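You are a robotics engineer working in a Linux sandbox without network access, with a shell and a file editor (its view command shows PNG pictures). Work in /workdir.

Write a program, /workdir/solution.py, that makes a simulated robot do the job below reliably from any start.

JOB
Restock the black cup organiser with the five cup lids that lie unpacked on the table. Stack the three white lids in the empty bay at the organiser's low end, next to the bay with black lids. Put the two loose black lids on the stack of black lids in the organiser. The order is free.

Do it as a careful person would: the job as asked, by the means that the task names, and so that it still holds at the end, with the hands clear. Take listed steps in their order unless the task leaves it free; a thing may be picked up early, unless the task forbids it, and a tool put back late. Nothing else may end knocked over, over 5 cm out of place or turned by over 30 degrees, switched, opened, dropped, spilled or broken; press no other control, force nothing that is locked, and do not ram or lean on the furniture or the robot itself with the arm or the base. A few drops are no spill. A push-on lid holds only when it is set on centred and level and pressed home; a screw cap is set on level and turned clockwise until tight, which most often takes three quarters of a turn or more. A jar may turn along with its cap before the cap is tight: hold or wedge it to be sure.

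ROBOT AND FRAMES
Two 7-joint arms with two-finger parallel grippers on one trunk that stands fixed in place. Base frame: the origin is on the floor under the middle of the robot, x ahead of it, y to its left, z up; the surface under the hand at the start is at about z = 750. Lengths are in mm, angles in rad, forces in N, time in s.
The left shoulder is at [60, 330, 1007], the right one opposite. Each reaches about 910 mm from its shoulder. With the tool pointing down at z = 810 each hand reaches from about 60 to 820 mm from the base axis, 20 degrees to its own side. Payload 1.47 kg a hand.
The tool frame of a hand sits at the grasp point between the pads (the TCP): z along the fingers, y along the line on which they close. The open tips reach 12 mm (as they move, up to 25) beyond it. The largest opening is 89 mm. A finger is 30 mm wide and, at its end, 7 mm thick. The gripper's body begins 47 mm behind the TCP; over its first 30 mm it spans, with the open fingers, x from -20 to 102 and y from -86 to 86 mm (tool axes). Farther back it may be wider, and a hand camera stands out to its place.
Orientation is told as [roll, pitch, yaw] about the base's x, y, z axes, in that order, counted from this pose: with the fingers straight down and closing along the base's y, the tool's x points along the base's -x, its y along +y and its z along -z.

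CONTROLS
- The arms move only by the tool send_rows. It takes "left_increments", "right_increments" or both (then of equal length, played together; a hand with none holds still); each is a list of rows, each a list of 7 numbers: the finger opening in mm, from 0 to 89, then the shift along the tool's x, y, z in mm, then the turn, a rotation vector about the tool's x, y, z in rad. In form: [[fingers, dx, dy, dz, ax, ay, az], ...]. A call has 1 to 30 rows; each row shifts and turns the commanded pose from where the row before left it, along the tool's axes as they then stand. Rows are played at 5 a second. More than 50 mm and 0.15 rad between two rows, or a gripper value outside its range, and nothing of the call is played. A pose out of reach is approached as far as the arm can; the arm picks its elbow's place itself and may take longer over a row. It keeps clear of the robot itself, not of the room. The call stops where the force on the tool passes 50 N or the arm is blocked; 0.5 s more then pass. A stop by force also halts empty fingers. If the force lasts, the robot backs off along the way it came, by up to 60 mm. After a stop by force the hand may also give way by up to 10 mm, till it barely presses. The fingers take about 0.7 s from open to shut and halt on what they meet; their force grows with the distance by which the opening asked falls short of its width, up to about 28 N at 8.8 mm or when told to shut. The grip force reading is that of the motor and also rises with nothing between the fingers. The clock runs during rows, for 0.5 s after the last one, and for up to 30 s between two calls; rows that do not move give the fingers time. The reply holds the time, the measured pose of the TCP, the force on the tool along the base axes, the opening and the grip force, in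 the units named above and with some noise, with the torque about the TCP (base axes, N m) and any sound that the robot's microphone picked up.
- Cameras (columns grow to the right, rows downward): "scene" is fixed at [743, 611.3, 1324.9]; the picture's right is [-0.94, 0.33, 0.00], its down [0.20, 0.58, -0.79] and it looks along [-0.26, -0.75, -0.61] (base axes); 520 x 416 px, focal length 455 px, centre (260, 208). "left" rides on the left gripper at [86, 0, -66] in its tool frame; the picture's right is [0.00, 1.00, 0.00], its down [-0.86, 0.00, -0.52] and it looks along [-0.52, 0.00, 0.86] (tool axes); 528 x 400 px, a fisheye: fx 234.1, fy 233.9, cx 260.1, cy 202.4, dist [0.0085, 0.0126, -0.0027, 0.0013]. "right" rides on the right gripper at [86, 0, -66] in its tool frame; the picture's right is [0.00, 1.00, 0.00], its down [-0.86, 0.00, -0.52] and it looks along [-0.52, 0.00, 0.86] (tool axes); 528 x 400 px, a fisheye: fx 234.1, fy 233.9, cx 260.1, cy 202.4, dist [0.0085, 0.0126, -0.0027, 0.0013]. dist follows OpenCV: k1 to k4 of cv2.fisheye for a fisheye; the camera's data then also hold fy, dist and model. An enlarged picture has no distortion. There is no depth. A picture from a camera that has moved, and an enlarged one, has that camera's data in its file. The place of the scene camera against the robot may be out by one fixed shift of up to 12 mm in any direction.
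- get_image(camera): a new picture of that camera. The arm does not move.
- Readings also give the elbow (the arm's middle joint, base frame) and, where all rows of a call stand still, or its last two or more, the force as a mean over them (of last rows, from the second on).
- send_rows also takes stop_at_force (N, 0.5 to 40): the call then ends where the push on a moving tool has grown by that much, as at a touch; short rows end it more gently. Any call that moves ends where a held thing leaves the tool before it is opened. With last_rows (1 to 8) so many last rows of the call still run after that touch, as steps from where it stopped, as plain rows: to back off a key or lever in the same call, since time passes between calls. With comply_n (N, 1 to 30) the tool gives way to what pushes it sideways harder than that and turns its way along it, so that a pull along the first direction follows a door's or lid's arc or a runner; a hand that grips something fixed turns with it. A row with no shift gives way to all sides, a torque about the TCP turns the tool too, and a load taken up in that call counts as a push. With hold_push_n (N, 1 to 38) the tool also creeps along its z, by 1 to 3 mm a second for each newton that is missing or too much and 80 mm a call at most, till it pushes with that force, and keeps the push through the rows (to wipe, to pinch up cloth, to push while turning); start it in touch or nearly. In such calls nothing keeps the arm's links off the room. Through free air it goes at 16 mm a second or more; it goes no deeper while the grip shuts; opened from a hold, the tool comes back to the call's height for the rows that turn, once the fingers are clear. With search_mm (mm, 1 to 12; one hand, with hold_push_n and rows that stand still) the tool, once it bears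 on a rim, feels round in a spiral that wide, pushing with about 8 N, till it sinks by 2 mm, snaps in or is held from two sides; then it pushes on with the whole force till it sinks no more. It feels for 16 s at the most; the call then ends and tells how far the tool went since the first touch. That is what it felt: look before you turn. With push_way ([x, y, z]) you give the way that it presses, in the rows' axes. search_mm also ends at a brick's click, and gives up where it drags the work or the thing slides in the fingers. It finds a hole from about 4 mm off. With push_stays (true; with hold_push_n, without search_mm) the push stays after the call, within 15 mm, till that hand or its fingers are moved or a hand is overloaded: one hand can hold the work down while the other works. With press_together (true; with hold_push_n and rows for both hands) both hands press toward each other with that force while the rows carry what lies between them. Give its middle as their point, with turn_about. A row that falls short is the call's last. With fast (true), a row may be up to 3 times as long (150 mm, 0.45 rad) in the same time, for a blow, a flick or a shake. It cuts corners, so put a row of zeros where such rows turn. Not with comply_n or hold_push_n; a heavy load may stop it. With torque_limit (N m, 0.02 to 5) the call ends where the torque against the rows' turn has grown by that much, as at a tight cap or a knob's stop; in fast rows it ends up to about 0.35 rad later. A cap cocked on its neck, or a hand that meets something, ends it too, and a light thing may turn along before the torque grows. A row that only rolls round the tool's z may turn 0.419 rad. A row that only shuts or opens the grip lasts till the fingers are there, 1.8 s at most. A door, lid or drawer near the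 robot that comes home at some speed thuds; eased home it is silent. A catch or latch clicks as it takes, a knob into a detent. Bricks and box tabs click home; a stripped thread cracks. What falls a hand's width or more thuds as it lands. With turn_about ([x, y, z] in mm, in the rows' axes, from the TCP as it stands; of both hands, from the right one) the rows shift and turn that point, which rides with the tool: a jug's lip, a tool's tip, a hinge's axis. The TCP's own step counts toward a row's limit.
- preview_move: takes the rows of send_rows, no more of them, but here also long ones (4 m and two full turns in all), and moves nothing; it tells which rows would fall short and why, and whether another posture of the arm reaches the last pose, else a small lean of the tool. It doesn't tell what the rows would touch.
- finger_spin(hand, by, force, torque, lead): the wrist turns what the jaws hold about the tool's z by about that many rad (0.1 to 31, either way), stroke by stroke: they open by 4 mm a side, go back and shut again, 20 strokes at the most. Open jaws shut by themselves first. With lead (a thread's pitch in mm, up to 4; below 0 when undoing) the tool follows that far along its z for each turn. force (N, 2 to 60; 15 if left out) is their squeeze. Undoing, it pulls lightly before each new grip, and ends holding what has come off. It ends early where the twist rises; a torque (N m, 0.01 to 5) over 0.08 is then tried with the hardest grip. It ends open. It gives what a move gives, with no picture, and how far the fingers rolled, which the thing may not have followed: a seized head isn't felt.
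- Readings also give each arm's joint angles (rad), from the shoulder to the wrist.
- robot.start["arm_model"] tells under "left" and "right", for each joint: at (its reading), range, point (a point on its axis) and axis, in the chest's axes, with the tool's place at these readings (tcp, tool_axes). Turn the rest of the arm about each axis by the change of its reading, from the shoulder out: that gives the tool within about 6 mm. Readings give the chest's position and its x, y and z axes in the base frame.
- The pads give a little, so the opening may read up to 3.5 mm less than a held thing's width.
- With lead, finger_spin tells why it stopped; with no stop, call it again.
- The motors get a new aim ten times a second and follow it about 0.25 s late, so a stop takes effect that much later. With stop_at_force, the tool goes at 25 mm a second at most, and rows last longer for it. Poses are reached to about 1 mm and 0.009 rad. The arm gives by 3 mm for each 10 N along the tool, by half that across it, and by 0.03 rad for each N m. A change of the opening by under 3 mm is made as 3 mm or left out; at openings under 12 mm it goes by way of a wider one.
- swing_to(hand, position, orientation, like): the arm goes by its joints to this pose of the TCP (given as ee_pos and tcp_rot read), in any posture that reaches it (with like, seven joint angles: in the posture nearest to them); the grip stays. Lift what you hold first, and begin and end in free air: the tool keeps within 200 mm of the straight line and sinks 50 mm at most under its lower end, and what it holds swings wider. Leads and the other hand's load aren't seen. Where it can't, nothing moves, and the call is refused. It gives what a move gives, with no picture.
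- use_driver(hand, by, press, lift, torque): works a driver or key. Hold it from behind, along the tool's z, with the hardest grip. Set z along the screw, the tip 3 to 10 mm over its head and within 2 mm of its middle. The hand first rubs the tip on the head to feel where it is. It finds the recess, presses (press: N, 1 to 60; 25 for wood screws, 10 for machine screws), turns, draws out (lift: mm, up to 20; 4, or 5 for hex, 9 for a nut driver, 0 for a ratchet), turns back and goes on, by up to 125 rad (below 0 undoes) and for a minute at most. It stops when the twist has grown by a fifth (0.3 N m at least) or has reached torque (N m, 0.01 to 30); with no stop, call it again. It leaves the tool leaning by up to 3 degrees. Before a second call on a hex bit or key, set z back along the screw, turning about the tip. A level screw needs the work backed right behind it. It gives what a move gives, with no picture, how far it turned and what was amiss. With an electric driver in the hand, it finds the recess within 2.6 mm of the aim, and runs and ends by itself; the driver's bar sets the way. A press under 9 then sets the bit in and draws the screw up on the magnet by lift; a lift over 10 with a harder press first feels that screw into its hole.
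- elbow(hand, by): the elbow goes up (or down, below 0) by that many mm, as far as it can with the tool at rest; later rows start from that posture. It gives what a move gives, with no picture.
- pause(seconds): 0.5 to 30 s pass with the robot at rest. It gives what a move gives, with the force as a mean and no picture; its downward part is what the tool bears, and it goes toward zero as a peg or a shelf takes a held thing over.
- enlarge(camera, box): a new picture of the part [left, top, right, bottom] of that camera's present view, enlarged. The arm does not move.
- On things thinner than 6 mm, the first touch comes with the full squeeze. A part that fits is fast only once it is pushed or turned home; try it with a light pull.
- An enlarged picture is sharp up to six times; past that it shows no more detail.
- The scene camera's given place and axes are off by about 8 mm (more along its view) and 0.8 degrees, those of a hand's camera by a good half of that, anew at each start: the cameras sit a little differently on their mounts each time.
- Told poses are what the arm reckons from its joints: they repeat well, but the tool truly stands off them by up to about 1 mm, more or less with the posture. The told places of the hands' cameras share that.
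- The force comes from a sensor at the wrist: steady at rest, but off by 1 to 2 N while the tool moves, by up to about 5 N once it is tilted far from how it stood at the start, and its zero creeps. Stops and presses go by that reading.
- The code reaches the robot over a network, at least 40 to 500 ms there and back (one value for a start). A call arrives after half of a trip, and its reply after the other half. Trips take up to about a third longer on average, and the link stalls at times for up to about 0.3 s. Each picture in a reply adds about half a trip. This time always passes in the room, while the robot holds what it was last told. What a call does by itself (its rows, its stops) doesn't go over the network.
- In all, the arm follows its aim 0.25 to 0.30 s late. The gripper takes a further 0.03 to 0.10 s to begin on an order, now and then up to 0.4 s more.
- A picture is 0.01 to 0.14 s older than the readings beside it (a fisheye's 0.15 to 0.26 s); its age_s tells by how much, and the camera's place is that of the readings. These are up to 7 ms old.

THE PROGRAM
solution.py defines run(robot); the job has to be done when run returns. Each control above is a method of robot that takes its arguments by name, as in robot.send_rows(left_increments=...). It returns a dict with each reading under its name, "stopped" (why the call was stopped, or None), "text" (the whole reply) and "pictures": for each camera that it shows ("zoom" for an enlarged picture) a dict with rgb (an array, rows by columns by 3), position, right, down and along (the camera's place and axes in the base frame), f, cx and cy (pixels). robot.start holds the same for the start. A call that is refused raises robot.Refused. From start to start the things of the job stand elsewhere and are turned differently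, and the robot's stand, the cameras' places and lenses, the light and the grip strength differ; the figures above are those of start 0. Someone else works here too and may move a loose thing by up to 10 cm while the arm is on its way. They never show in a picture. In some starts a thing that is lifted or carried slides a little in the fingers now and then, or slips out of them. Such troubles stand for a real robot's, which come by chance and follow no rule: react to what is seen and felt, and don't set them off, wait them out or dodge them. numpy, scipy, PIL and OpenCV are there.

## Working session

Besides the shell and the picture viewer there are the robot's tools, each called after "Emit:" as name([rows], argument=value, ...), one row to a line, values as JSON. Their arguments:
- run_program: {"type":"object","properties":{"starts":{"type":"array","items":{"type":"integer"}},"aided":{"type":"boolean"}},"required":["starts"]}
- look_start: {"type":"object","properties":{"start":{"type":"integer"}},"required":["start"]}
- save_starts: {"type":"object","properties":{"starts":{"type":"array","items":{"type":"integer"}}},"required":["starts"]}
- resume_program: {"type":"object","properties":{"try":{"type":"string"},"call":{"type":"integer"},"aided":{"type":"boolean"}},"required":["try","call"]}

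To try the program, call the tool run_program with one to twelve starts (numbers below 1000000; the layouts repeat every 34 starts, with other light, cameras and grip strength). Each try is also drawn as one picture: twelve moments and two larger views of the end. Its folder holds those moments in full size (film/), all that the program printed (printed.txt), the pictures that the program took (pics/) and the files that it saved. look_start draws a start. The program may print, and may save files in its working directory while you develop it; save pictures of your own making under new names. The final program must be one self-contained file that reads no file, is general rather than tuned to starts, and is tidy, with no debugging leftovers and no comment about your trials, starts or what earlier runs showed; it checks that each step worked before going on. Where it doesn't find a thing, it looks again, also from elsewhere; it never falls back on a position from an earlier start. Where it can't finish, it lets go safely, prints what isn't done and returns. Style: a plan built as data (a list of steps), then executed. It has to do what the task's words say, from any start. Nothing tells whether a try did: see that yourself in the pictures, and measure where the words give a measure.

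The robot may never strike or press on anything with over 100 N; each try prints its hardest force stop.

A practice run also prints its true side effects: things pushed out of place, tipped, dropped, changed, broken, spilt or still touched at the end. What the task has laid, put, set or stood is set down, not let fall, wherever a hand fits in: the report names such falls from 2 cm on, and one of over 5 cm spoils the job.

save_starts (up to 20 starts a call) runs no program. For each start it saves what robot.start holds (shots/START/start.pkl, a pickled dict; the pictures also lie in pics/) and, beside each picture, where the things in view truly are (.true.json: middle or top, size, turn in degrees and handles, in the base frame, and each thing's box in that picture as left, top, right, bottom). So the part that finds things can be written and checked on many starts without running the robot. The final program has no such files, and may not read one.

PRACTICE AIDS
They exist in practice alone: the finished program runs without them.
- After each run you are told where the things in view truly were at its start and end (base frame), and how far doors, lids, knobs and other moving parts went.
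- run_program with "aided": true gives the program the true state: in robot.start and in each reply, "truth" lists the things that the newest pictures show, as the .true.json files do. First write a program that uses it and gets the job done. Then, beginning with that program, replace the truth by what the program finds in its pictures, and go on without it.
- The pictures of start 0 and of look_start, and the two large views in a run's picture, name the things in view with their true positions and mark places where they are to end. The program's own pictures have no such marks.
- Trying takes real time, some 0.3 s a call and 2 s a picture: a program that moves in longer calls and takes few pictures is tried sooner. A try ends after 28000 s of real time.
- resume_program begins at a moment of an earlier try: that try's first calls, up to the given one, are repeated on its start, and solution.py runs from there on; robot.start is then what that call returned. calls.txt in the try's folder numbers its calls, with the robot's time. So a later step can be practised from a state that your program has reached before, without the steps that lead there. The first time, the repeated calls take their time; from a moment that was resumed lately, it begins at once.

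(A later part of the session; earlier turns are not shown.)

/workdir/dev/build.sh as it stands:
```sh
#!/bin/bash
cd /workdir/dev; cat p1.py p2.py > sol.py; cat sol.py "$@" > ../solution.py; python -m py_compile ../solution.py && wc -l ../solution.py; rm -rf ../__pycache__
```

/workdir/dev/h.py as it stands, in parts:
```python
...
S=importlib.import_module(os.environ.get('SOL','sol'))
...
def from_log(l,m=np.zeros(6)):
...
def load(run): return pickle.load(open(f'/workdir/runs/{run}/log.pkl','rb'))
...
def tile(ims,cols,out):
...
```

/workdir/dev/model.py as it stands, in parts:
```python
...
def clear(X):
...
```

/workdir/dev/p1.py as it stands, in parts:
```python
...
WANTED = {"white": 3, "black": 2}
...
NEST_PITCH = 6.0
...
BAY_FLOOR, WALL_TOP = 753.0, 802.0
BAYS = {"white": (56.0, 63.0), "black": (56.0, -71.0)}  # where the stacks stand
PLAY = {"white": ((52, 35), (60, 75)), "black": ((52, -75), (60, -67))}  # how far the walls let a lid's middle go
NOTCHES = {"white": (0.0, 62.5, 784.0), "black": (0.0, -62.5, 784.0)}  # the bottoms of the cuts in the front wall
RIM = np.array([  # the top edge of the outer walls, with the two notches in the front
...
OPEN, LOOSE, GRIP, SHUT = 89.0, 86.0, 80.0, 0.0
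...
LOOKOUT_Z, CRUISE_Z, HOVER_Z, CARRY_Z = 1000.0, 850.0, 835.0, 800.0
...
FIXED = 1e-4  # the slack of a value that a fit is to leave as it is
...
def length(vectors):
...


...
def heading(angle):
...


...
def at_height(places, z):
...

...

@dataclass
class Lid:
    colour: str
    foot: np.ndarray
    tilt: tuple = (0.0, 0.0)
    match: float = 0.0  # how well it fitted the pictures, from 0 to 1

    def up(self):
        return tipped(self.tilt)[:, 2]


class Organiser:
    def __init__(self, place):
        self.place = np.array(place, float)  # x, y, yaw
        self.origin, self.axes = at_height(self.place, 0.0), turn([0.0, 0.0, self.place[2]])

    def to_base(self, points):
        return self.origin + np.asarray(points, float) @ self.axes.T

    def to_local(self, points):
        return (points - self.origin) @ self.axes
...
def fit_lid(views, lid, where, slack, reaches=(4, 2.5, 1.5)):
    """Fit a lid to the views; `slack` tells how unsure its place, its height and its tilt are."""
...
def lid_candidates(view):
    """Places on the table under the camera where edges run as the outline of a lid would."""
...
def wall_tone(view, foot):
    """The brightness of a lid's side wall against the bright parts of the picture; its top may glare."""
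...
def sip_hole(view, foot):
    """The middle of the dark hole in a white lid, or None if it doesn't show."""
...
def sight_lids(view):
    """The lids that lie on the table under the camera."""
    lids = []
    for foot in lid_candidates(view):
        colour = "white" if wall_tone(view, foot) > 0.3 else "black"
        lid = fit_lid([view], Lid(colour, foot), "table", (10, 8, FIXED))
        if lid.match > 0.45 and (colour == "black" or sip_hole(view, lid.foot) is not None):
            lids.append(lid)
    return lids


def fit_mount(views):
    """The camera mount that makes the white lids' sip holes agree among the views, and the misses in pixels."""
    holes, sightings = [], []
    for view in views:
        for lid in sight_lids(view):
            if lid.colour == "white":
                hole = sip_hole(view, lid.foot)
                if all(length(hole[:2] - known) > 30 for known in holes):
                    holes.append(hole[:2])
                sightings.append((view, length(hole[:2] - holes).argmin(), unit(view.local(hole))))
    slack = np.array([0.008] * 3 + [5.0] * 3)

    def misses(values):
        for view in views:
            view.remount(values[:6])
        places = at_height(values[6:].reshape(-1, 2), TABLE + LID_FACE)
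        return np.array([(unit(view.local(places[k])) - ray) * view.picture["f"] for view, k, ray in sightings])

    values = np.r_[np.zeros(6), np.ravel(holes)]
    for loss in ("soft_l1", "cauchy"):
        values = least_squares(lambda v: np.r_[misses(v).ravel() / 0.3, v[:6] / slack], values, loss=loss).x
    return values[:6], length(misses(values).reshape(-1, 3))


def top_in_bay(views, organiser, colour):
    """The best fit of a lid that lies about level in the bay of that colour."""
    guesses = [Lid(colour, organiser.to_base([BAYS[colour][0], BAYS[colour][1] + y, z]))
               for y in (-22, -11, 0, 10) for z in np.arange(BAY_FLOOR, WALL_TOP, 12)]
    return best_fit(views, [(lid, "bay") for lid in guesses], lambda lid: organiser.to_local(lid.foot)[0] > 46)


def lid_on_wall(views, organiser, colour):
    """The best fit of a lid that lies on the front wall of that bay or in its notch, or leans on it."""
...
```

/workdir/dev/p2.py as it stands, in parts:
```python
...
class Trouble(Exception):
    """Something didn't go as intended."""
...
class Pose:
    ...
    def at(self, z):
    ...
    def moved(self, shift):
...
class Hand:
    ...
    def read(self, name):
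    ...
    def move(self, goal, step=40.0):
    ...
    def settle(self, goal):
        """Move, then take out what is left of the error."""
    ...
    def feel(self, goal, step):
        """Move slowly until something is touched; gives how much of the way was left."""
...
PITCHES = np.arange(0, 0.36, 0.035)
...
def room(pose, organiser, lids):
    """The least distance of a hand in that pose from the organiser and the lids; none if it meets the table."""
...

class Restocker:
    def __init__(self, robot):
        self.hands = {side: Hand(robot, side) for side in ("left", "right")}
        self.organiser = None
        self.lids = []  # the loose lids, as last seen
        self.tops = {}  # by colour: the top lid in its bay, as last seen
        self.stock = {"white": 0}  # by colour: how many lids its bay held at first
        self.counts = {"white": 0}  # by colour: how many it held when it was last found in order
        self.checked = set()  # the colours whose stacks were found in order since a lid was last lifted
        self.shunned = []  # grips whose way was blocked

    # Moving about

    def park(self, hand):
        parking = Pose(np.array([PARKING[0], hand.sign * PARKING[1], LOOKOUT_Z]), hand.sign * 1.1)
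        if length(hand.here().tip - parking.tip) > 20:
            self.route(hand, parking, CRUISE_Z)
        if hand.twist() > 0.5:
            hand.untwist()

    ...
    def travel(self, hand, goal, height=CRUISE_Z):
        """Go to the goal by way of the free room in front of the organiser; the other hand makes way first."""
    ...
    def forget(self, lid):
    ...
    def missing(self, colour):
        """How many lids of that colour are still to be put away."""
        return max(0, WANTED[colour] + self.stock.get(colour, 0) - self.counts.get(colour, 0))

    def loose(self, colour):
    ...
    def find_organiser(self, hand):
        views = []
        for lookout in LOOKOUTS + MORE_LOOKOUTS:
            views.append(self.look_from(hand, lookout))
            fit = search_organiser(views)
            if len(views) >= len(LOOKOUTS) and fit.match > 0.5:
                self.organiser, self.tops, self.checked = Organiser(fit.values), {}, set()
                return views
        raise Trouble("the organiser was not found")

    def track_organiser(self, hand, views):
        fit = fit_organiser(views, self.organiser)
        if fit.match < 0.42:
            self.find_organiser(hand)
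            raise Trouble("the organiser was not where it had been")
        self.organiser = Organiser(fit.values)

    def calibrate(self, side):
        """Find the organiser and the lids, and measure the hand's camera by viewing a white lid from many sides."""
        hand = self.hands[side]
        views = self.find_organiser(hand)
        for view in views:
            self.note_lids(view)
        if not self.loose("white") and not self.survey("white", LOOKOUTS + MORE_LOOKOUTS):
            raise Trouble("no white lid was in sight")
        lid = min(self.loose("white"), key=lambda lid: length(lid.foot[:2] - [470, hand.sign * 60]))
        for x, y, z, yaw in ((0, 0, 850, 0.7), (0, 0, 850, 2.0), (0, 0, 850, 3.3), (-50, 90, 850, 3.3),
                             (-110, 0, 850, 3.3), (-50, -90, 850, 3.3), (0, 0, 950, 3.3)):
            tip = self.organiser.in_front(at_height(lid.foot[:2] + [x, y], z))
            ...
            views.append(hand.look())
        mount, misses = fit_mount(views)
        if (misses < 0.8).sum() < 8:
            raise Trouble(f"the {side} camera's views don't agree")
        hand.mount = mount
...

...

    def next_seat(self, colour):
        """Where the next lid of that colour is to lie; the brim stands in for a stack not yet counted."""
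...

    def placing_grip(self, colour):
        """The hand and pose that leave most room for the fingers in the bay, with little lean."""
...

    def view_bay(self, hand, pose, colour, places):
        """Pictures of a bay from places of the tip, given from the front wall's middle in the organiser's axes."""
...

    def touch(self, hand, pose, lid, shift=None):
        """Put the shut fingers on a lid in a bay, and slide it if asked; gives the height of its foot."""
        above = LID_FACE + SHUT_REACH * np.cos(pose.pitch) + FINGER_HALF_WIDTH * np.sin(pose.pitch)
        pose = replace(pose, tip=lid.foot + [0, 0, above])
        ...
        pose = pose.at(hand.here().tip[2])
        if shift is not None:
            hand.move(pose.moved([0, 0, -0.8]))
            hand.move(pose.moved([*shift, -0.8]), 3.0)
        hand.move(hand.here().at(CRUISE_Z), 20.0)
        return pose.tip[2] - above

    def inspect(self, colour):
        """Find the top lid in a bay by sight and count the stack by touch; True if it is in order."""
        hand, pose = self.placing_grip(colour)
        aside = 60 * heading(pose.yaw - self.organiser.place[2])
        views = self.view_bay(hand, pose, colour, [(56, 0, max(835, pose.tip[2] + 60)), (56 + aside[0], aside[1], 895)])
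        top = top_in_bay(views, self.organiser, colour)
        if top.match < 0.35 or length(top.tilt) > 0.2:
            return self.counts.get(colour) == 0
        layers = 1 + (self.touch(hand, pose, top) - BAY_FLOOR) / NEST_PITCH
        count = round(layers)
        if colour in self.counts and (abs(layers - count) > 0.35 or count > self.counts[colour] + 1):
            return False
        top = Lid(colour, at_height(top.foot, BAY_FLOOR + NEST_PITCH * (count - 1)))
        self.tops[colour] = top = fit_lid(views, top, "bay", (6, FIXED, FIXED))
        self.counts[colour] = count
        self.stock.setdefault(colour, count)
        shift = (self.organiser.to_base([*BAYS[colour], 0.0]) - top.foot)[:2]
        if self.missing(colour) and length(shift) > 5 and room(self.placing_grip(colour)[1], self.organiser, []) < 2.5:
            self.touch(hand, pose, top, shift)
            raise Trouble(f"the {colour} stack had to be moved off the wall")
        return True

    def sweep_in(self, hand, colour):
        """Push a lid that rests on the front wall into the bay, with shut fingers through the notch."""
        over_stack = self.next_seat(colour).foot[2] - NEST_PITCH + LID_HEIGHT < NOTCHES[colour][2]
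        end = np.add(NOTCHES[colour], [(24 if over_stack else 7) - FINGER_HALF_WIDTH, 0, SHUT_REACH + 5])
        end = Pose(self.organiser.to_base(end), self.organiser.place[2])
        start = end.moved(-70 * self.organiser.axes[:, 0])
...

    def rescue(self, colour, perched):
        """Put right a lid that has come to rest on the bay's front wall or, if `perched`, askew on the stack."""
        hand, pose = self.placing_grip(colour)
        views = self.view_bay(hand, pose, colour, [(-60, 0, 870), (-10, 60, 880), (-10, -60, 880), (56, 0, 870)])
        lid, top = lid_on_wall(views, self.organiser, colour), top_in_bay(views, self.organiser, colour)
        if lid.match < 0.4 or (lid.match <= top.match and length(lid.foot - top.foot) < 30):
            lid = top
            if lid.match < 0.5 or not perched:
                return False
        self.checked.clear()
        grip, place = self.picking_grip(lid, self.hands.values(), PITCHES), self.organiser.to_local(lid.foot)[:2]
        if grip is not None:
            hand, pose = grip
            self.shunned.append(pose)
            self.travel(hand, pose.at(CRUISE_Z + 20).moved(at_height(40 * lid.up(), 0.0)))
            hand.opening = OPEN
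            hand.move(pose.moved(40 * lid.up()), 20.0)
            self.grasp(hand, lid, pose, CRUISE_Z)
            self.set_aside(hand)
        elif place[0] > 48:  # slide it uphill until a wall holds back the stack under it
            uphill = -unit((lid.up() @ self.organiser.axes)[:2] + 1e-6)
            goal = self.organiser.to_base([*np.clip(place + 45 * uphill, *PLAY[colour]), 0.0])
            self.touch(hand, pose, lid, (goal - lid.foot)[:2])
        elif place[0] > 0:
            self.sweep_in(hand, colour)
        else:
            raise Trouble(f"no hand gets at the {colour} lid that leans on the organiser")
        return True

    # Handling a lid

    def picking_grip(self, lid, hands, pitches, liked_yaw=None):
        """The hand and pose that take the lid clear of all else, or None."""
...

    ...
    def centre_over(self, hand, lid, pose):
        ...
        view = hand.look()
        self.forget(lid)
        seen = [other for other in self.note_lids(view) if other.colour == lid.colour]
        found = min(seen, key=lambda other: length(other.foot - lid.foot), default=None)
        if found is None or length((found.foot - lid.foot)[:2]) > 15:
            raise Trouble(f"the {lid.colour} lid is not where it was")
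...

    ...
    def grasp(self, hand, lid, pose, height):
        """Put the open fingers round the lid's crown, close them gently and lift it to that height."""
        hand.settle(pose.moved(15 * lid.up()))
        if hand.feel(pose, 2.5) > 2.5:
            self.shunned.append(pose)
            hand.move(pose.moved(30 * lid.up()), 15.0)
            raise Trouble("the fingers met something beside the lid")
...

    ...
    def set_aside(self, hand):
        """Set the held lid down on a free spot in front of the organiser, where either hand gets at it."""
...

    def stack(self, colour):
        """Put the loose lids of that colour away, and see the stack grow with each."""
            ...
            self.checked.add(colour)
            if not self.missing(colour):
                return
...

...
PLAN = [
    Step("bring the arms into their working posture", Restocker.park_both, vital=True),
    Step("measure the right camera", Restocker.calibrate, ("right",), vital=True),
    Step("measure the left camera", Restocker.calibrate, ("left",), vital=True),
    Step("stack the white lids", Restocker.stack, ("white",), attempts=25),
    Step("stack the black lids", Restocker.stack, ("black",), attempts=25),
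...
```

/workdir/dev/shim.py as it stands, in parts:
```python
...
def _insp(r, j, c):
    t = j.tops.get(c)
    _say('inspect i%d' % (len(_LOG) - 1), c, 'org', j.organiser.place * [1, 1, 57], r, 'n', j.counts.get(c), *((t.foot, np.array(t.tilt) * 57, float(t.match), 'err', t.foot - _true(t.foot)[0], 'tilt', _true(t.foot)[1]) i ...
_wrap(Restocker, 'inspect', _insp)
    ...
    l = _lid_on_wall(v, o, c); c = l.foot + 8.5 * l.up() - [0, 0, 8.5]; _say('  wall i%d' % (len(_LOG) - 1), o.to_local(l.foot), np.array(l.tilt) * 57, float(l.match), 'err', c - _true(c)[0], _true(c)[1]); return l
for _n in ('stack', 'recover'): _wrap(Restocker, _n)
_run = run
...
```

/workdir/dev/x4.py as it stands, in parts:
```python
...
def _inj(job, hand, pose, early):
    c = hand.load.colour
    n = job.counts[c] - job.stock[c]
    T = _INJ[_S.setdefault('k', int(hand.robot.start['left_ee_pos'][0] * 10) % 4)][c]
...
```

```bash
cd /workdir/runs; for r in 027_start12 027_start13 027_start15; do echo == $r; grep -E "INJECT|grasp stray|swept|TROUBLE in [gi]|touch [0-9]|inspect i" $r/log.txt | sed -E 's/org \[[^]]*\] //; s/ +/ /g' | awk '/inspect/{if(t)print t, "=>", $6,$8,"tilt",$NF; else print $1,"insp",$5,$6,$8; t=""; next} /touch/{if(t)print t; t=$1" "$4" "$6" "$8" "$10" "$11" "$12" "$13; if(NF>16 || $0~/pitch [0-9.]+ \[/){print t,"DRAG",$(NF-1),$NF; t=""}; next} {print}' | cut -c1-100; done
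```

```text
== 027_start12
87 insp white True 0
 107 #61 INJECT white 0 (0, -22)
132 760.3 769.5 752.50 [ -0.5 -10. ] => False 0 tilt empty
164 754.1 753.0 752.50 [-0. 0.8] 0.91 pitch DRAG [-1.1 0.2]
184 754.3 752.4 752.50 [-0.9 1.5] 0.95 pitch
196 753.9 753.0 752.50 [-0. 0.] 0.90 pitch DRAG [-2.7 28.1]
196 insp inspect the stack
225 754.0 753.1 752.50 [-0.3 -0.6] 0.95 pitch => True 1 tilt 0
 254 #139 INJECT white 1 (0, -12)
269 insp white False 1
304 765.3 763.2 763.50 [ 0.6 -12. ] DRAG [-2.1 24.6]
324 761.6 760.9 760.50 [-0.2 -9.3] 0.96 pitch => False 1 tilt 10
358 761.7 760.8 760.50 [-0. -9.3] 0.97 pitch DRAG 0.2 13.3]
377 761.5 760.8 760.50 [-0.4 -9.2] 0.97 pitch => False 1 tilt 9
 407 #223 grasp stray left yaw 0.65 pitch 0.11 room 2.83
455 754.2 752.4 752.50 [-0.3 -0.5] 0.99 pitch
467 754.2 753.0 752.50 [-0. -0.] 0.99 pitch DRAG 1.7 -13.9]
467 insp inspect the stack
487 754.1 752.9 752.50 [0.1 0.2] 0.99 pitch => True 1 tilt 0
542 760.1 758.6 758.50 [-0.6 -0. ] 0.98 => True 2 tilt 0
593 766.3 765.3 765.50 [-1. 0.1] 0.98 pitch => True 3 tilt 0
617 783.1 780.9 782.50 [-0.4 1.6] 0.92 pitch => True 6 tilt 0
 640 #361 INJECT black 0 (-10, 0)
662 797.3 792.7 793.50 [-9.5 2.3] 0.68 pitch => False 6 tilt 0
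695 797.5 792.4 793.50 [-12.4 2. ] 0.87 DRAG [10.9 -3.1]
713 793.7 789.9 791.50 [-10.6 -2.7] 0.79 pitch => False 6 tilt 0
745 793.8 789.7 791.50 [-12.4 -2.6] 0.92 pitch DRAG 7. ]
763 792.5 788.6 790.50 [-9.3 -1.9] 0.82 pitch => False 6 tilt 0
 795 #446 grasp stray right yaw -2.34 pitch 0.11 room 3.59
836 783.3 781.8 782.50 [0. 1.3] 0.94 pitch
846 783.2 783.0 782.50 [0. 0.] 0.84 pitch DRAG [-5.3 -1.7]
846 insp inspect the stack
864 783.3 781.2 782.50 [-0.2 1.3] 0.95 pitch => True 6 tilt 0
917 789.2 786.3 788.50 [-0.6 1.8] 0.92 pitch => True 7 tilt 0
1017 795.0 792.8 794.50 [-0.3 -4.3] 0.73 pitch => True 8 tilt 0
1048 765.9 765.2 765.50 [-0.5 0.2] 0.99 pitch => True 3 tilt 0
== 027_start13
73 insp white True 0
99 insp white True 0
 148 #96 grasp stray left yaw 3.08 pitch 0.35 room 14.51
174 insp white True 0
224 753.8 753.3 752.50 [-0.4 0.5] 0.98 pitch => True 1 tilt 0
 250 #172 INJECT white 1 (0, -22)
261 insp white False 1
293 765.0 765.4 764.50 [ -0.3 -13. ] DRAG 1.2 31.4]
301 insp white False 1
332 760.5 762.9 762.50 [ -4.2 -11.1] 0.98 DRAG [0.8 4.7]
348 760.7 760.5 761.50 [-6.1 -5.8] 0.97 pitch => True 2 tilt 8
 366 #251 INJECT white 2 (3, 6)
387 769.5 770.2 769.50 [-4. -0.8] 0.98 pitch => False 2 tilt 9
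414 769.5 769.5 769.50 [-3.8 -1. ] 0.97 DRAG 2. -1.1]
430 767.9 768.8 768.50 [-6. -3.] 0.95 pitch => False 2 tilt 9
459 767.6 769.2 768.50 [-6.2 -3.6] 0.97 pitch DRAG [2.5 0.1]
475 767.8 768.8 768.50 [-6.7 -3.4] 0.99 pitch => False 2 tilt 9
504 767.6 769.9 768.50 [-6. -2.9] 0.90 pitch DRAG [3.2 0.7]
521 768.1 768.0 768.50 [-6.3 -4.2] 0.94 pitch => False 2 tilt 10
549 767.9 768.5 768.50 [-6.8 -3.8] 0.96 pitch DRAG 2.2 -0.3]
566 767.9 769.0 768.50 [-6. -3.9] 0.98 pitch => False 2 tilt 9
 591 #397 grasp stray left yaw 0.80 pitch 0.00 room 3.29
628 760.5 760.8 760.50 [-7.5 -7. ] 0.99 => True 2 tilt 10
676 766.5 766.3 766.50 [-4.3 -4.5] 0.96 pitch => True 3 tilt 5
697 783.5 781.3 782.50 [0.4 2.4] 0.75 pitch => True 6 tilt 0
731 783.7 781.3 782.50 [0.3 2.8] 0.65 pitch => True 6 tilt 0
779 789.1 787.0 788.50 [0.2 2.3] 0.73 pitch => True 7 tilt 0
 839 #572 INJECT black 1 (-5, 4)
850 insp black False 7
885 799.4 796.0 797.50 [-10.9 8.2] 0.72 pitch DRAG 3.8 -12.2]
899 797.1 795.4 796.50 [-7.1 -1.5] 0.64 pitch => True 8 tilt 8
916 766.2 765.2 766.50 [-4.4 -5.1] 0.92 pitch => True 3 tilt 6
== 027_start15
195 insp white True 0
 216 #122 INJECT white 0 (0, 10)
240 753.3 752.7 752.50 [-0.7 0.4] 0.98 pitch => True 1 tilt 0
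296 759.7 758.6 758.50 [-1. 0.2] 0.98 pitch => True 2 tilt 0
 312 #181 TROUBLE in grasp the fingers closed on nothing
 337 #198 INJECT white 2 (-3, -16)
352 insp white False 2
389 768.4 768.6 767.50 [ -5.2 -16.6] 0.91 DRAG 8.2 20.2]
409 766.9 767.9 767.50 [ -1.3 -10.6] 0.97 => True 3 tilt 11
433 783.6 780.7 782.50 [-1.5 -0.4] 0.67 pitch => True 6 tilt 0
473 783.6 780.9 782.50 [-1.3 -0. ] 0.71 => True 6 tilt 0
 503 #295 INJECT black 0 (-20, 0)
516 insp black False 6
 548 #320 grasp stray right yaw -0.89 pitch 0.00 room 9.12
590 783.1 780.8 782.50 [-1. 0.1] 0.70 pitch => True 6 tilt 0
642 789.4 786.8 788.50 [-1.3 0.4] 0.75 pitch => True 7 tilt 0
698 789.4 786.3 788.50 [-1.2 0.4] 0.74 pitch => True 7 tilt 0
810 795.3 792.8 794.50 [-0.9 0.6] 0.80 pitch => True 8 tilt 0
836 767.0 767.2 767.50 [ -1.7 -10.8] 0.91 => True 3 tilt 11
```

```bash
cd /workdir/dev; grep -E "cal |TROUBLE in cal" ../runs/027_start15/log.txt | cut -c1-200; python - <<'E'
from h import *
L=load('027_start15'); ims=[]
for i,l in enumerate(L[:9]):
    v=from_log(l); out=[]
    for foot in S.lid_candidates(v):
        t=S.wall_tone(v,foot); lid=S.fit_lid([v],S.Lid('white' if t>0.3 else 'black',foot),'table',(10,8,S.FIXED))
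        if lid.match>0.3 and t>0.3: out.append('%s %.2f %s'%(lid.foot.round(),lid.match,S.sip_hole(v,lid.foot) is not None))
    print(i,v.tcp.round(),out)
    ims.append(cv2.resize(v.picture['rgb'][...,::-1],None,fx=.8,fy=.8))
m,mi=S.fit_mount([from_log(l) for l in L[:9]]); print(m*[57,57,57,1,1,1],mi.round(2))
tile(ims,3,'m1.png')
E
```

```text
  39 #23 TROUBLE in calibrate the right camera's views don't agree
  73 #42 TROUBLE in calibrate the right camera's views don't agree
 106 #61 TROUBLE in calibrate the right camera's views don't agree
 142 #82 cal right [ 0.2 -0.1  0.  -3.8  0.8 16.6] org [640.3   7.7  -0. ] [('w', [452, -90, 747], 0.85), ('w', [480, 60, 750], 0.91), ('b', [652, -258, 751], 0.97), ('w', [565, 188, 753], 0.91)]
 180 #102 cal left [-0.2  0.1 -0.2 -1.7  3.6  2. ] org [641.4   7.8   0.2] [('w', [454, -89, 751], 0.93), ('w', [481, 60, 747], 0.85), ('w', [567, 190, 750], 0.91), ('b', [756, 275, 748], 0.97), ('b',
0 [ 671. -260. 1014.] []
1 [ 420. -130. 1013.] ['[452. -85. 748.] 0.51 False', '[471.  62. 767.] 0.90 True']
2 [471.  61. 863.] ['[445. -92. 754.] 0.72 True', '[486.  66. 749.] 0.50 True']
3 [470.  63. 865.] ['[487.  57. 748.] 0.56 False', '[571. 201. 760.] 0.73 False']
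4 [470.  62. 864.] ['[483.  56. 753.] 0.48 False']
5 [420. 152. 864.] ['[490.  46. 752.] 0.48 False', '[574. 193. 763.] 0.51 False']
6 [360.  63. 865.] ['[492.  61. 760.] 0.78 True']
7 [420. -28. 864.] ['[ 455. -108.  746.] 0.49 False', '[489.  62. 759.] 0.78 False']
8 [472.  62. 964.] ['[461. -89. 763.] 0.92 False', '[483.  54. 741.] 0.48 False', '[575. 192. 761.] 0.78 False']
[ 0.1 -0.2 -0.2 -3.5  1.3 14.4] [0. 0. 0. 0.]
```

View /workdir/dev/m1.png

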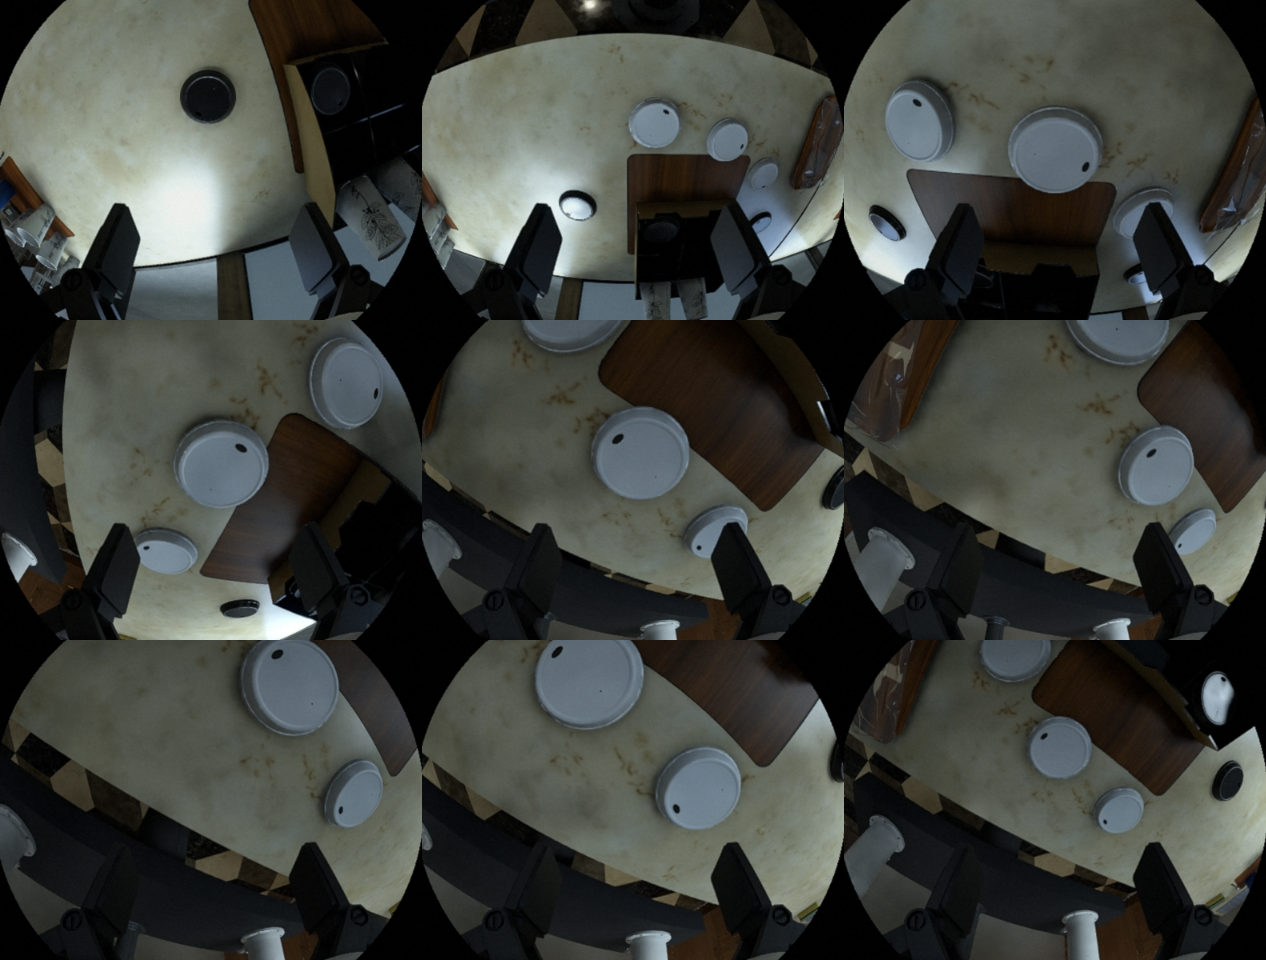

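```bash
cd /workdir/dev; cp p1.py p1_c4.py; cp p2.py p2_c4.py; python - <<'E'
s=open('p1.py').read()
s=s.replace('''PLAY = {"white": ((52, 35), (60, 75)), "black": ((52, -75), (60, -67))}  # how far the walls let a lid's middle go
''','')
s=s.replace('''        lid = fit_lid([view], Lid(colour, foot), "table", (10, 8, FIXED))
''','''        ray = (foot - view.origin) / (foot - view.origin)[2]  # a camera not yet measured misjudges the height
        lid = max((fit_lid([view], Lid(colour, foot + rise * ray), "table", (10, 8, FIXED)) for rise in (0, -12, 12)),
                  key=lambda lid: lid.match)
''')
s=s.replace('''    """The camera mount that makes the white lids' sip holes agree among the views, and the misses in pixels."""
''','''    """Remount the views so that the white lids' sip holes agree; gives the mount and the misses in pixels."""
''')
s=s.replace('''               for y in (-22, -11, 0, 10) for z''','''               for y in (-27, -18, -9, 0, 10) for z''')
open('p1.py','w').write(s)

s=open('p2.py').read()
def sub(a,b):
    global s
    assert s.count(a)==1,(s.count(a),a); s=s.replace(a,b)
def between(a,b,new):
    global s
    i=s.index(a); j=s.index(b,i); s=s[:i]+new+s[j:]
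between("class Restocker:","    # Moving about",'''@dataclass
class Stack:
    """What is known of the lids in a bay."""
    count: int = None  # how many there were when it was last found in order
    goal: int = None  # how many there are to be
    top: Lid = None  # the top lid, as last found in order
    yardstick: tuple = None  # the floor's height and the top lid's tilt, as first measured
    stand: tuple = None  # the hand and pose that measure it, alike each time
    checked: bool = False  # found in order since a lid was last lifted


class Restocker:
    def __init__(self, robot):
        self.hands = {side: Hand(robot, side) for side in ("left", "right")}
        self.organiser = None
        self.lids = []  # the loose lids, as last seen
        self.stacks = {"white": Stack(count=0, goal=WANTED["white"]), "black": Stack()}
        self.shunned = []  # grips that were tried in vain

''')
sub('''        return max(0, WANTED[colour] + self.stock.get(colour, 0) - self.counts.get(colour, 0))
''','''        stack = self.stacks[colour]
        return WANTED[colour] if stack.count is None else max(0, stack.goal - stack.count)
''')
sub('''                self.organiser, self.tops, self.checked = Organiser(fit.values), {}, set()
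''','''                self.organiser = Organiser(fit.values)
                for stack in self.stacks.values():
                    stack.top, stack.stand, stack.checked = None, None, False
''')
sub('''        mount, misses = fit_mount(views)
''','''        for _ in range(2):  # the second round sees the lids better
            mount, misses = fit_mount(views)
''')
between("    def next_seat(","    def placing_grip(",'''    def middle(self, colour):
        return self.organiser.to_base([*BAYS[colour], 0.0])

    def next_seat(self, colour):
        """Where the next lid of that colour is to lie; the notch stands in for a stack not yet counted."""
        stack = self.stacks[colour]
        z = NOTCHES[colour][2] if stack.count is None else BAY_FLOOR + NEST_PITCH * stack.count
        return Lid(colour, at_height(self.middle(colour) if stack.top is None else stack.top.foot, z))

''')
sub('''    def touch(self, hand, pose, lid, shift=None):
        """Put the shut fingers on a lid in a bay, and slide it if asked; gives the height of its foot."""
''','''    def touch(self, hand, pose, lid, slide_to=None):
        """Put the shut fingers on a lid in a bay, and slide it if asked; gives the height of its foot."""
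''')
sub('''        if shift is not None:
            hand.move(pose.moved([0, 0, -0.8]))
            hand.move(pose.moved([*shift, -0.8]), 3.0)
''','''        if slide_to is not None:
            hand.move(pose.moved([0, 0, -0.8]))
            hand.move(pose.moved(at_height(slide_to - lid.foot, -0.8)), 3.0)
''')
between("    def inspect(","    def sweep_in(",'''    def inspect(self, colour):
        """Find the top lid in a bay by sight and count the stack by touch; True if it is level and nested."""
        stack = self.stacks[colour]
        hand, pose = stack.stand = stack.stand or self.placing_grip(colour)
        aside = 60 * heading(pose.yaw - self.organiser.place[2])
        views = self.view_bay(hand, pose, colour, [(56, 0, max(835, pose.tip[2] + 60)), (56 + aside[0], aside[1], 895)])
        top = top_in_bay(views, self.organiser, colour)
        if top.match < 0.35 or length(top.tilt) > 0.2:
            return stack.count == 0
        height = self.touch(hand, pose, top)
        count = 1 + round((height - BAY_FLOOR) / NEST_PITCH)
        floor = height - NEST_PITCH * (count - 1)
        if abs(height - top.foot[2]) > 6 or (stack.count is not None and count > stack.count + 1):
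            return False
        first_floor, first_tilt = stack.yardstick = stack.yardstick or (floor, top.tilt)
        if abs(floor - first_floor) > 1.5 or length(top.tilt - first_tilt) > 0.07:
            return False
        top = Lid(colour, at_height(top.foot, BAY_FLOOR + NEST_PITCH * (count - 1)))
        stack.top = top = fit_lid(views, top, "bay", (6, FIXED, FIXED))
        stack.count, stack.goal = count, stack.goal or count + WANTED[colour]
        cramped = room(self.placing_grip(colour)[1], self.organiser, []) < 2.5
        if self.missing(colour) and cramped and length((top.foot - self.middle(colour))[:2]) > 5:
            self.touch(hand, pose, top, self.middle(colour))
            raise Trouble(f"the {colour} stack had to be moved off the wall")
        return True

''')
between("    def rescue(","    # Handling a lid",'''    def rescue(self, colour, perched):
        """Put right a lid that has come to rest on the bay's front wall or, if `perched`, askew on the stack."""
        hand, pose = self.placing_grip(colour)
        views = self.view_bay(hand, pose, colour, [(-60, 0, 870), (-10, 60, 880), (-10, -60, 880), (56, 0, 870)])
        lid, top = lid_on_wall(views, self.organiser, colour), top_in_bay(views, self.organiser, colour)
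        if lid.match < 0.4 or (lid.match <= top.match and length(lid.foot - top.foot) < 30):
            lid = top
            if lid.match < 0.5 or not perched or self.stacks[colour].count is None:
                return False
        self.stacks[colour].checked = False
        grip, depth = self.picking_grip(lid, self.hands.values(), PITCHES), self.organiser.to_local(lid.foot)[0]
        if grip is not None:
            hand, pose = grip
            self.travel(hand, pose.at(CRUISE_Z + 20).moved(at_height(40 * lid.up(), 0.0)))
            hand.opening = OPEN
            hand.move(pose.moved(40 * lid.up()), 20.0)
            self.grasp(hand, lid, pose, CRUISE_Z)
            self.set_aside(hand)
            return True
        self.shunned.clear()
        if depth <= 0:
            raise Trouble(f"no hand gets at the {colour} lid that leans on the organiser")
        if depth < 48:
            self.sweep_in(hand, colour)
        else:
            self.touch(hand, pose, lid, self.middle(colour))  # there the fingers find room round it
        return True

''')
sub('''        hand.settle(pose.moved(15 * lid.up()))
        if hand.feel(pose, 2.5) > 2.5:
            self.shunned.append(pose)
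''','''        self.shunned.append(pose)
        hand.settle(pose.moved(15 * lid.up()))
        if hand.feel(pose, 2.5) > 2.5:
''')
sub('''                self.forget(lid)
                self.checked.clear()
                hand.load = lid
''','''                hand.load, self.shunned = lid, []
                self.forget(lid)
                for stack in self.stacks.values():
                    stack.checked = False
''')
between("    def stack(self","            if not self.missing(colour):",'''    def fill(self, colour):
        """Put the loose lids of that colour away, and see the stack grow with each."""
        stack = self.stacks[colour]
        for _ in range(2 * WANTED[colour] + 2):
            if not stack.checked and not self.inspect(colour):
                if not self.rescue(colour, perched=True):
                    stack.stand = None
                    raise Trouble(f"the {colour} stack is not in order")
                continue
            stack.checked = True
''')
s=s.replace("Restocker.stack,","Restocker.fill,")
open('p2.py','w').write(s)

s=open('shim.py').read()
s=s.replace("t = j.tops.get(c)","t = j.stacks[c].top").replace("j.counts.get(c)","j.stacks[c].count").replace("('stack', 'recover')","('fill', 'recover')")
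open('shim.py','w').write(s)
s=open('x4.py').read()
s=s[:s.index("_pg = ")].replace("job.counts[c] - job.stock[c]","WANTED[c] - job.missing(c)")+"for _st in PLAN: _st.attempts = min(_st.attempts, 12)\n"
open('x4.py','w').write(s)
E
./build.sh shim.py x4.py; cat > t22.py <<'E'
from h import *
import sys,copy
for run in sys.argv[1:]:
    L=load(run); C=[l for l in L if l['tag']=='calibrate']
    for side in ('right','left'):
        V=[l for l in C if l['side']==side][-9:]; m=[l for l in L if l['side']==side][-1]['mount']; out=[]
        for d in (-20,20):
            W=[]
            for l in V:
                l=dict(l); p=l['pic']=dict(l['pic']); p['position']=np.array(p['position'])+(m[5]-d)*np.array(p['along']); W.append(from_log(l))
            n=sum(l.colour=='white' for v in W[:2] for l in S.sight_lids(v)); r=[]
            for _ in range(2): mm,mi=S.fit_mount(W); r.append((mi<0.8).sum())
            out.append('d%d look %d n %s err %s'%(d,n,np.array(r),(mm-m-[0,0,0,0,0,d-m[5]])*[57,57,57,1,1,1]))
        print(run[4:],side[0],'%.0f'%m[5],' | '.join(out),flush=True)
E
time python t22.py 027_start15 027_start13 026_start9
```

```text
1160 ../solution.py
start15 r 17 d-20 look 5 n [14 13] err [-0.   0.  -0.   0.1 -0.2  0.1] | d20 look 5 n [11 13] err [-0.   0.  -0.   0.1 -0.2  0.1]
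start15 l 2 d-20 look 4 n [15 16] err [ 0. -0. -0.  0.  0.  0.] | d20 look 4 n [15 16] err [ 0.  0. -0. -0. -0.  0.]
start13 r 4 d-20 look 2 n [11 11] err [ 0. -0.  0. -0.  0.  0.] | d20 look 2 n [10 11] err [ 0.  0.  0. -0.  0.  0.]
start13 l -2 d-20 look 3 n [12 14] err [-0.  0.  0. -0. -0. -0.] | d20 look 3 n [10 13] err [-0.   0.   0.  -0.1 -0.1 -0.1]
start9 r -3 d-20 look 3 n [10 12] err [-0.  -0.  -0.   0.  -0.1 -0. ] | d20 look 3 n [11 10] err [-0.   0.   0.  -0.1 -0.1 -0.2]
start9 l 10 d-20 look 2 n [11 11] err [ 0. -0.  0.  0.  0.  0.] | d20 look 2 n [10 10] err [ 0.   0.  -0.  -0.1  0.1 -0.1]
real	0m59.565s
user	0m57.983s
sys	0m1.878s
```

```bash
cd /workdir/dev; sed -i 's/(misses < 0.8).sum() < 8/(misses < 0.8).sum() < 7/' p2.py; ./build.sh shim.py x4.py; cat > lg.sh <<'E'
#!/bin/bash
# condensed log of stack events
for r in "$@"; do echo "== $r"; grep -E "INJECT|grasp stray|swept|TROUBLE|touch [0-9]|inspect i|Trace" /workdir/runs/$r/log.txt | python3 -c "
import sys,re
t=''
for l in sys.stdin:
    w=l.split(); n=lambda s:[float(x) for x in re.findall(r'-?\d+\.?\d*',s)]
    if w[2]=='touch':
        if t: print(t,end='; ')
        v=n(l[l.index('touch'):]); t='%s t%.1f(%.0f,%.0f)'%(w[0],v[0],v[3],v[4])+(' DRAG' if len(v)>7 else '')
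    elif w[2]=='inspect':
        r=re.search(r'(True|False) n (\w+)',l); print(t or w[0],w[4][0],r[1][0]+r[2],'tl'+w[-1] if r[1]=='True' and w[-1]!='empty' else '',end='; '); t=''
    else:
        if t: print(t,end='; '); t=''
        print(w[0],re.sub(r'the (left|right) arm was stopped.*left the to.*','SLIP',' '.join(w[2:])).replace('TROUBLE in ','!').replace('grasp stray','GRASP')[:52],end='; ')
print()"; done
E
chmod +x lg.sh
```

```text
1160 ../solution.py
```

Emit:
run_program(starts=[16,17,19,21], aided=true)

```text
start 16: the program ran to its end; ended at 878 s after 530 calls; force stops 0; side effects: none; picture: runs/028_start16/film.png
truly, at the start (base frame, mm): cup lid middle [528.0, 172.0, 758.0], turned -106.0 degrees; front left organiser bay top [646.0, 13.0, 753.0], turned -90.0 degrees; cup lid middle [340.0, 78.0, 758.0], turned -112.0 degrees; cup lid middle [372.0, -133.0, 758.0], turned 142.0 degrees; cup lid middle [429.0, -304.0, 758.0], turned -72.0 degrees; front right organiser bay top [645.0, -113.0, 753.0], turned -90.0 degrees; cup lid middle [721.0, 190.0, 758.0], turned -125.0 degrees; cup lid middle [646.0, -113.0, 785.0], turned 30.0 degrees; cup lid middle [646.0, -113.0, 791.0], turned 120.0 degrees; plastic bag middle [430.0, 348.0, 765.0]; wooden tray middle [428.0, 336.0, 758.0], turned -90.0 degrees; paper cup middle [826.0, -113.0, 923.0], turned 112.0 degrees; paper cup middle [826.0, -113.0, 907.0], turned 157.0 degrees; paper cup middle [826.0, -113.0, 892.0], turned -158.0 degrees; paper cup middle [826.0, -113.0, 876.0], turned -113.0 degrees; cup organiser middle [735.0, -42.0, 818.0], turned -90.0 degrees
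truly, at the end (base frame, mm): front left organiser bay top [646.0, 13.0, 753.0], turned -90.0 degrees; cup lid middle [647.0, 21.0, 767.0], turned -105.0 degrees; cup lid middle [647.0, 21.0, 773.0], turned 142.0 degrees; cup lid middle [648.0, -114.0, 797.0], turned -79.0 degrees; front right organiser bay top [646.0, -113.0, 753.0], turned -90.0 degrees; cup lid middle [648.0, -114.0, 803.0], turned -146.0 degrees; cup lid middle [648.0, -114.0, 761.0], turned 30.0 degrees; cup lid middle [648.0, -114.0, 767.0], turned 120.0 degrees; cup lid middle [648.0, -114.0, 773.0], turned -150.0 degrees; cup lid middle [648.0, -114.0, 779.0], turned -60.0 degrees; cup lid middle [648.0, -114.0, 785.0], turned 30.0 degrees; cup lid middle [648.0, -114.0, 791.0], turned 120.0 degrees; plastic bag middle [430.0, 348.0, 765.0]; wooden tray middle [428.0, 336.0, 758.0], turned -90.0 degrees
stack the white lids: the white stack had to be moved off the wall
All five lids are stacked.

start 17: the program ran to its end; ended at 3537 s after 2242 calls; force stops 0; side effects: stock lid was pushed out of place; stock lid was pushed out of place; stock lid was pushed out of place; bag lid white was dropped, not set down; bag lid white was dropped, not set down; picture: runs/028_start17/film.png
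truly, at the start (base frame, mm): cup lid middle [550.0, 170.0, 758.0], turned -134.0 degrees; front left organiser bay top [696.0, 63.0, 753.0], turned -90.0 degrees; cup lid middle [402.0, 141.0, 758.0], turned -167.0 degrees; cup lid middle [382.0, -72.0, 758.0], turned -19.0 degrees; cup lid middle [510.0, -210.0, 758.0], turned -116.0 degrees; front right organiser bay top [696.0, -63.0, 753.0], turned -90.0 degrees; cup lid middle [716.0, 252.0, 758.0], turned 147.0 degrees; cup lid middle [696.0, -63.0, 785.0], turned 30.0 degrees; cup lid middle [696.0, -63.0, 791.0], turned 120.0 degrees; plastic bag middle [480.0, 398.0, 765.0]; wooden tray middle [478.0, 386.0, 758.0], turned -89.0 degrees
truly, at the end (base frame, mm): front left organiser bay top [695.0, 62.0, 753.0], turned -90.0 degrees; cup lid middle [695.0, 48.0, 767.0], turned -166.0 degrees; cup lid middle [695.0, 48.0, 773.0], turned 14.0 degrees; cup lid middle [500.0, 6.0, 758.0], turned -117.0 degrees; front right organiser bay top [696.0, -64.0, 753.0], turned -90.0 degrees; cup lid middle [716.0, 252.0, 758.0], turned 147.0 degrees; cup lid middle [695.0, -63.0, 761.0], turned 31.0 degrees; cup lid middle [695.0, -64.0, 767.0], turned 121.0 degrees; cup lid middle [320.0, -54.0, 758.0], turned -149.0 degrees; cup lid middle [320.0, -54.0, 764.0], turned -59.0 degrees; cup lid middle [380.0, 66.0, 758.0], turned 31.0 degrees; cup lid middle [440.0, -113.0, 758.0], turned 121.0 degrees; plastic bag middle [480.0, 398.0, 765.0]; wooden tray middle [478.0, 386.0, 758.0], turned -89.0 degrees
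stack the white lids: the white lid has moved
stack the white lids: the white lid is not where it was
stack the black lids: the black stack doesn't grow
stack the black lids: the black stack doesn't grow
stack the black lids: the black stack doesn't grow
stack the black lids: the black stack doesn't grow
stack the black lids: the black stack doesn't grow
stack the black lids: the black stack doesn't grow
stack the black lids: the black stack doesn't grow
stack the black lids: the black stack doesn't grow
stack the black lids: the black stack doesn't grow
stack the black lids: the black stack doesn't grow
stack the black lids: the black stack doesn't grow
stack the black lids: the black stack doesn't grow
Not done: stack the black lids

start 19: the program ran to its end; ended at 1659 s after 1066 calls; force stops 0; side effects: bag lid white was dropped, not set down; stock lid was to be left alone; picture: runs/028_start19/film.png
truly, at the start (base frame, mm): cup lid middle [519.0, 201.0, 758.0], turned -173.0 degrees; front left organiser bay top [696.0, 63.0, 753.0], turned -90.0 degrees; cup lid middle [456.0, 29.0, 758.0], turned -88.0 degrees; cup lid middle [453.0, -85.0, 758.0], turned -84.0 degrees; cup lid middle [584.0, -219.0, 758.0], turned 125.0 degrees; front right organiser bay top [695.0, -63.0, 753.0], turned -90.0 degrees; cup lid middle [715.0, 314.0, 758.0], turned 83.0 degrees; cup lid middle [696.0, -63.0, 779.0], turned -60.0 degrees; cup lid middle [696.0, -63.0, 785.0], turned 30.0 degrees; cup lid middle [696.0, -63.0, 791.0], turned 120.0 degrees; plastic bag middle [480.0, 398.0, 765.0]; wooden tray middle [478.0, 386.0, 758.0], turned -90.0 degrees; paper cup middle [876.0, 42.0, 907.0], turned 67.0 degrees; paper cup middle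 [876.0, 42.0, 892.0], turned 112.0 degrees; paper cup middle [876.0, 42.0, 876.0], turned 157.0 degrees; paper cup middle [876.0, 42.0, 860.0], turned -158.0 degrees
truly, at the end (base frame, mm): cup lid middle [699.0, 80.0, 767.0], turned -176.0 degrees; front left organiser bay top [696.0, 63.0, 753.0], turned -90.0 degrees; cup lid middle [699.0, 80.0, 773.0], turned -86.0 degrees; cup lid middle [699.0, -61.0, 797.0], turned 122.0 degrees; front right organiser bay top [695.0, -63.0, 753.0], turned -90.0 degrees; cup lid middle [699.0, -61.0, 803.0], turned 71.0 degrees; cup lid middle [699.0, -62.0, 761.0], turned 32.0 degrees; cup lid middle [699.0, -62.0, 767.0], turned 122.0 degrees; cup lid middle [699.0, -62.0, 773.0], turned -148.0 degrees; cup lid middle [699.0, -62.0, 779.0], turned -58.0 degrees; cup lid middle [699.0, -62.0, 791.0], turned 32.0 degrees; cup lid middle [699.0, -62.0, 785.0], turned 118.0 degrees; plastic bag middle [480.0, 398.0, 765.0]; wooden tray middle [478.0, 386.0, 758.0], turned -90.0 degrees
stack the black lids: the right arm was stopped: stopped in row 3 (right hand): the held thing left the tool; the commanded pose is now the measured one
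stack the black lids: the black stack had to be moved off the wall
stack the black lids: the black lid is not where it was
stack the black lids: the right arm was stopped: stopped in row 3 (right hand): the held thing left the tool; the commanded pose is now the measured one
stack the black lids: the lid has shifted in the fingers
All five lids are stacked.

start 21: the program ran to its end; ended at 1112 s after 560 calls; force stops 0; side effects: none; picture: runs/028_start21/film.png
truly, at the start (base frame, mm): cup lid middle [470.0, 140.0, 758.0], turned -90.0 degrees; front left organiser bay top [646.0, 13.0, 753.0], turned -90.0 degrees; cup lid middle [452.0, -23.0, 758.0], turned 169.0 degrees; cup lid middle [340.0, -222.0, 758.0], turned 12.0 degrees; cup lid middle [490.0, -334.0, 758.0], turned 93.0 degrees; front right organiser bay top [645.0, -113.0, 753.0], turned -90.0 degrees; cup lid middle [595.0, 149.0, 758.0], turned 91.0 degrees; cup lid middle [646.0, -113.0, 785.0], turned 30.0 degrees; cup lid middle [646.0, -113.0, 791.0], turned 120.0 degrees; plastic bag middle [430.0, 348.0, 765.0]; wooden tray middle [428.0, 336.0, 758.0], turned -90.0 degrees; paper cup middle [826.0, -8.0, 907.0], turned 67.0 degrees; paper cup middle [826.0, -8.0, 892.0], turned 112.0 degrees; paper cup middle [826.0, -8.0, 876.0], turned 157.0 degrees; cup organiser middle [735.0, -42.0, 818.0], turned -90.0 degrees
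truly, at the end (base frame, mm): cup lid middle [648.0, 20.0, 767.0], turned -79.0 degrees; front left organiser bay top [646.0, 13.0, 753.0], turned -90.0 degrees; cup lid middle [648.0, 21.0, 761.0], turned 169.0 degrees; cup lid middle [647.0, 21.0, 773.0], turned 11.0 degrees; cup lid middle [649.0, -113.0, 797.0], turned 96.0 degrees; front right organiser bay top [645.0, -113.0, 753.0], turned -90.0 degrees; cup lid middle [649.0, -113.0, 803.0], turned 55.0 degrees; cup lid middle [648.0, -113.0, 761.0], turned 30.0 degrees; cup lid middle [648.0, -113.0, 767.0], turned 120.0 degrees; cup lid middle [648.0, -113.0, 773.0], turned -150.0 degrees; cup lid middle [648.0, -113.0, 779.0], turned -60.0 degrees; cup lid middle [649.0, -113.0, 785.0], turned 30.0 degrees; cup lid middle [649.0, -113.0, 791.0], turned 120.0 degrees; plastic bag middle [430.0, 348.0, 765.0]; wooden tray middle [428.0, 336.0, 758.0], turned -90.0 degrees
stack the white lids: the fingers closed on nothing
stack the white lids: the white stack had to be moved off the wall
All five lids are stacked.
```

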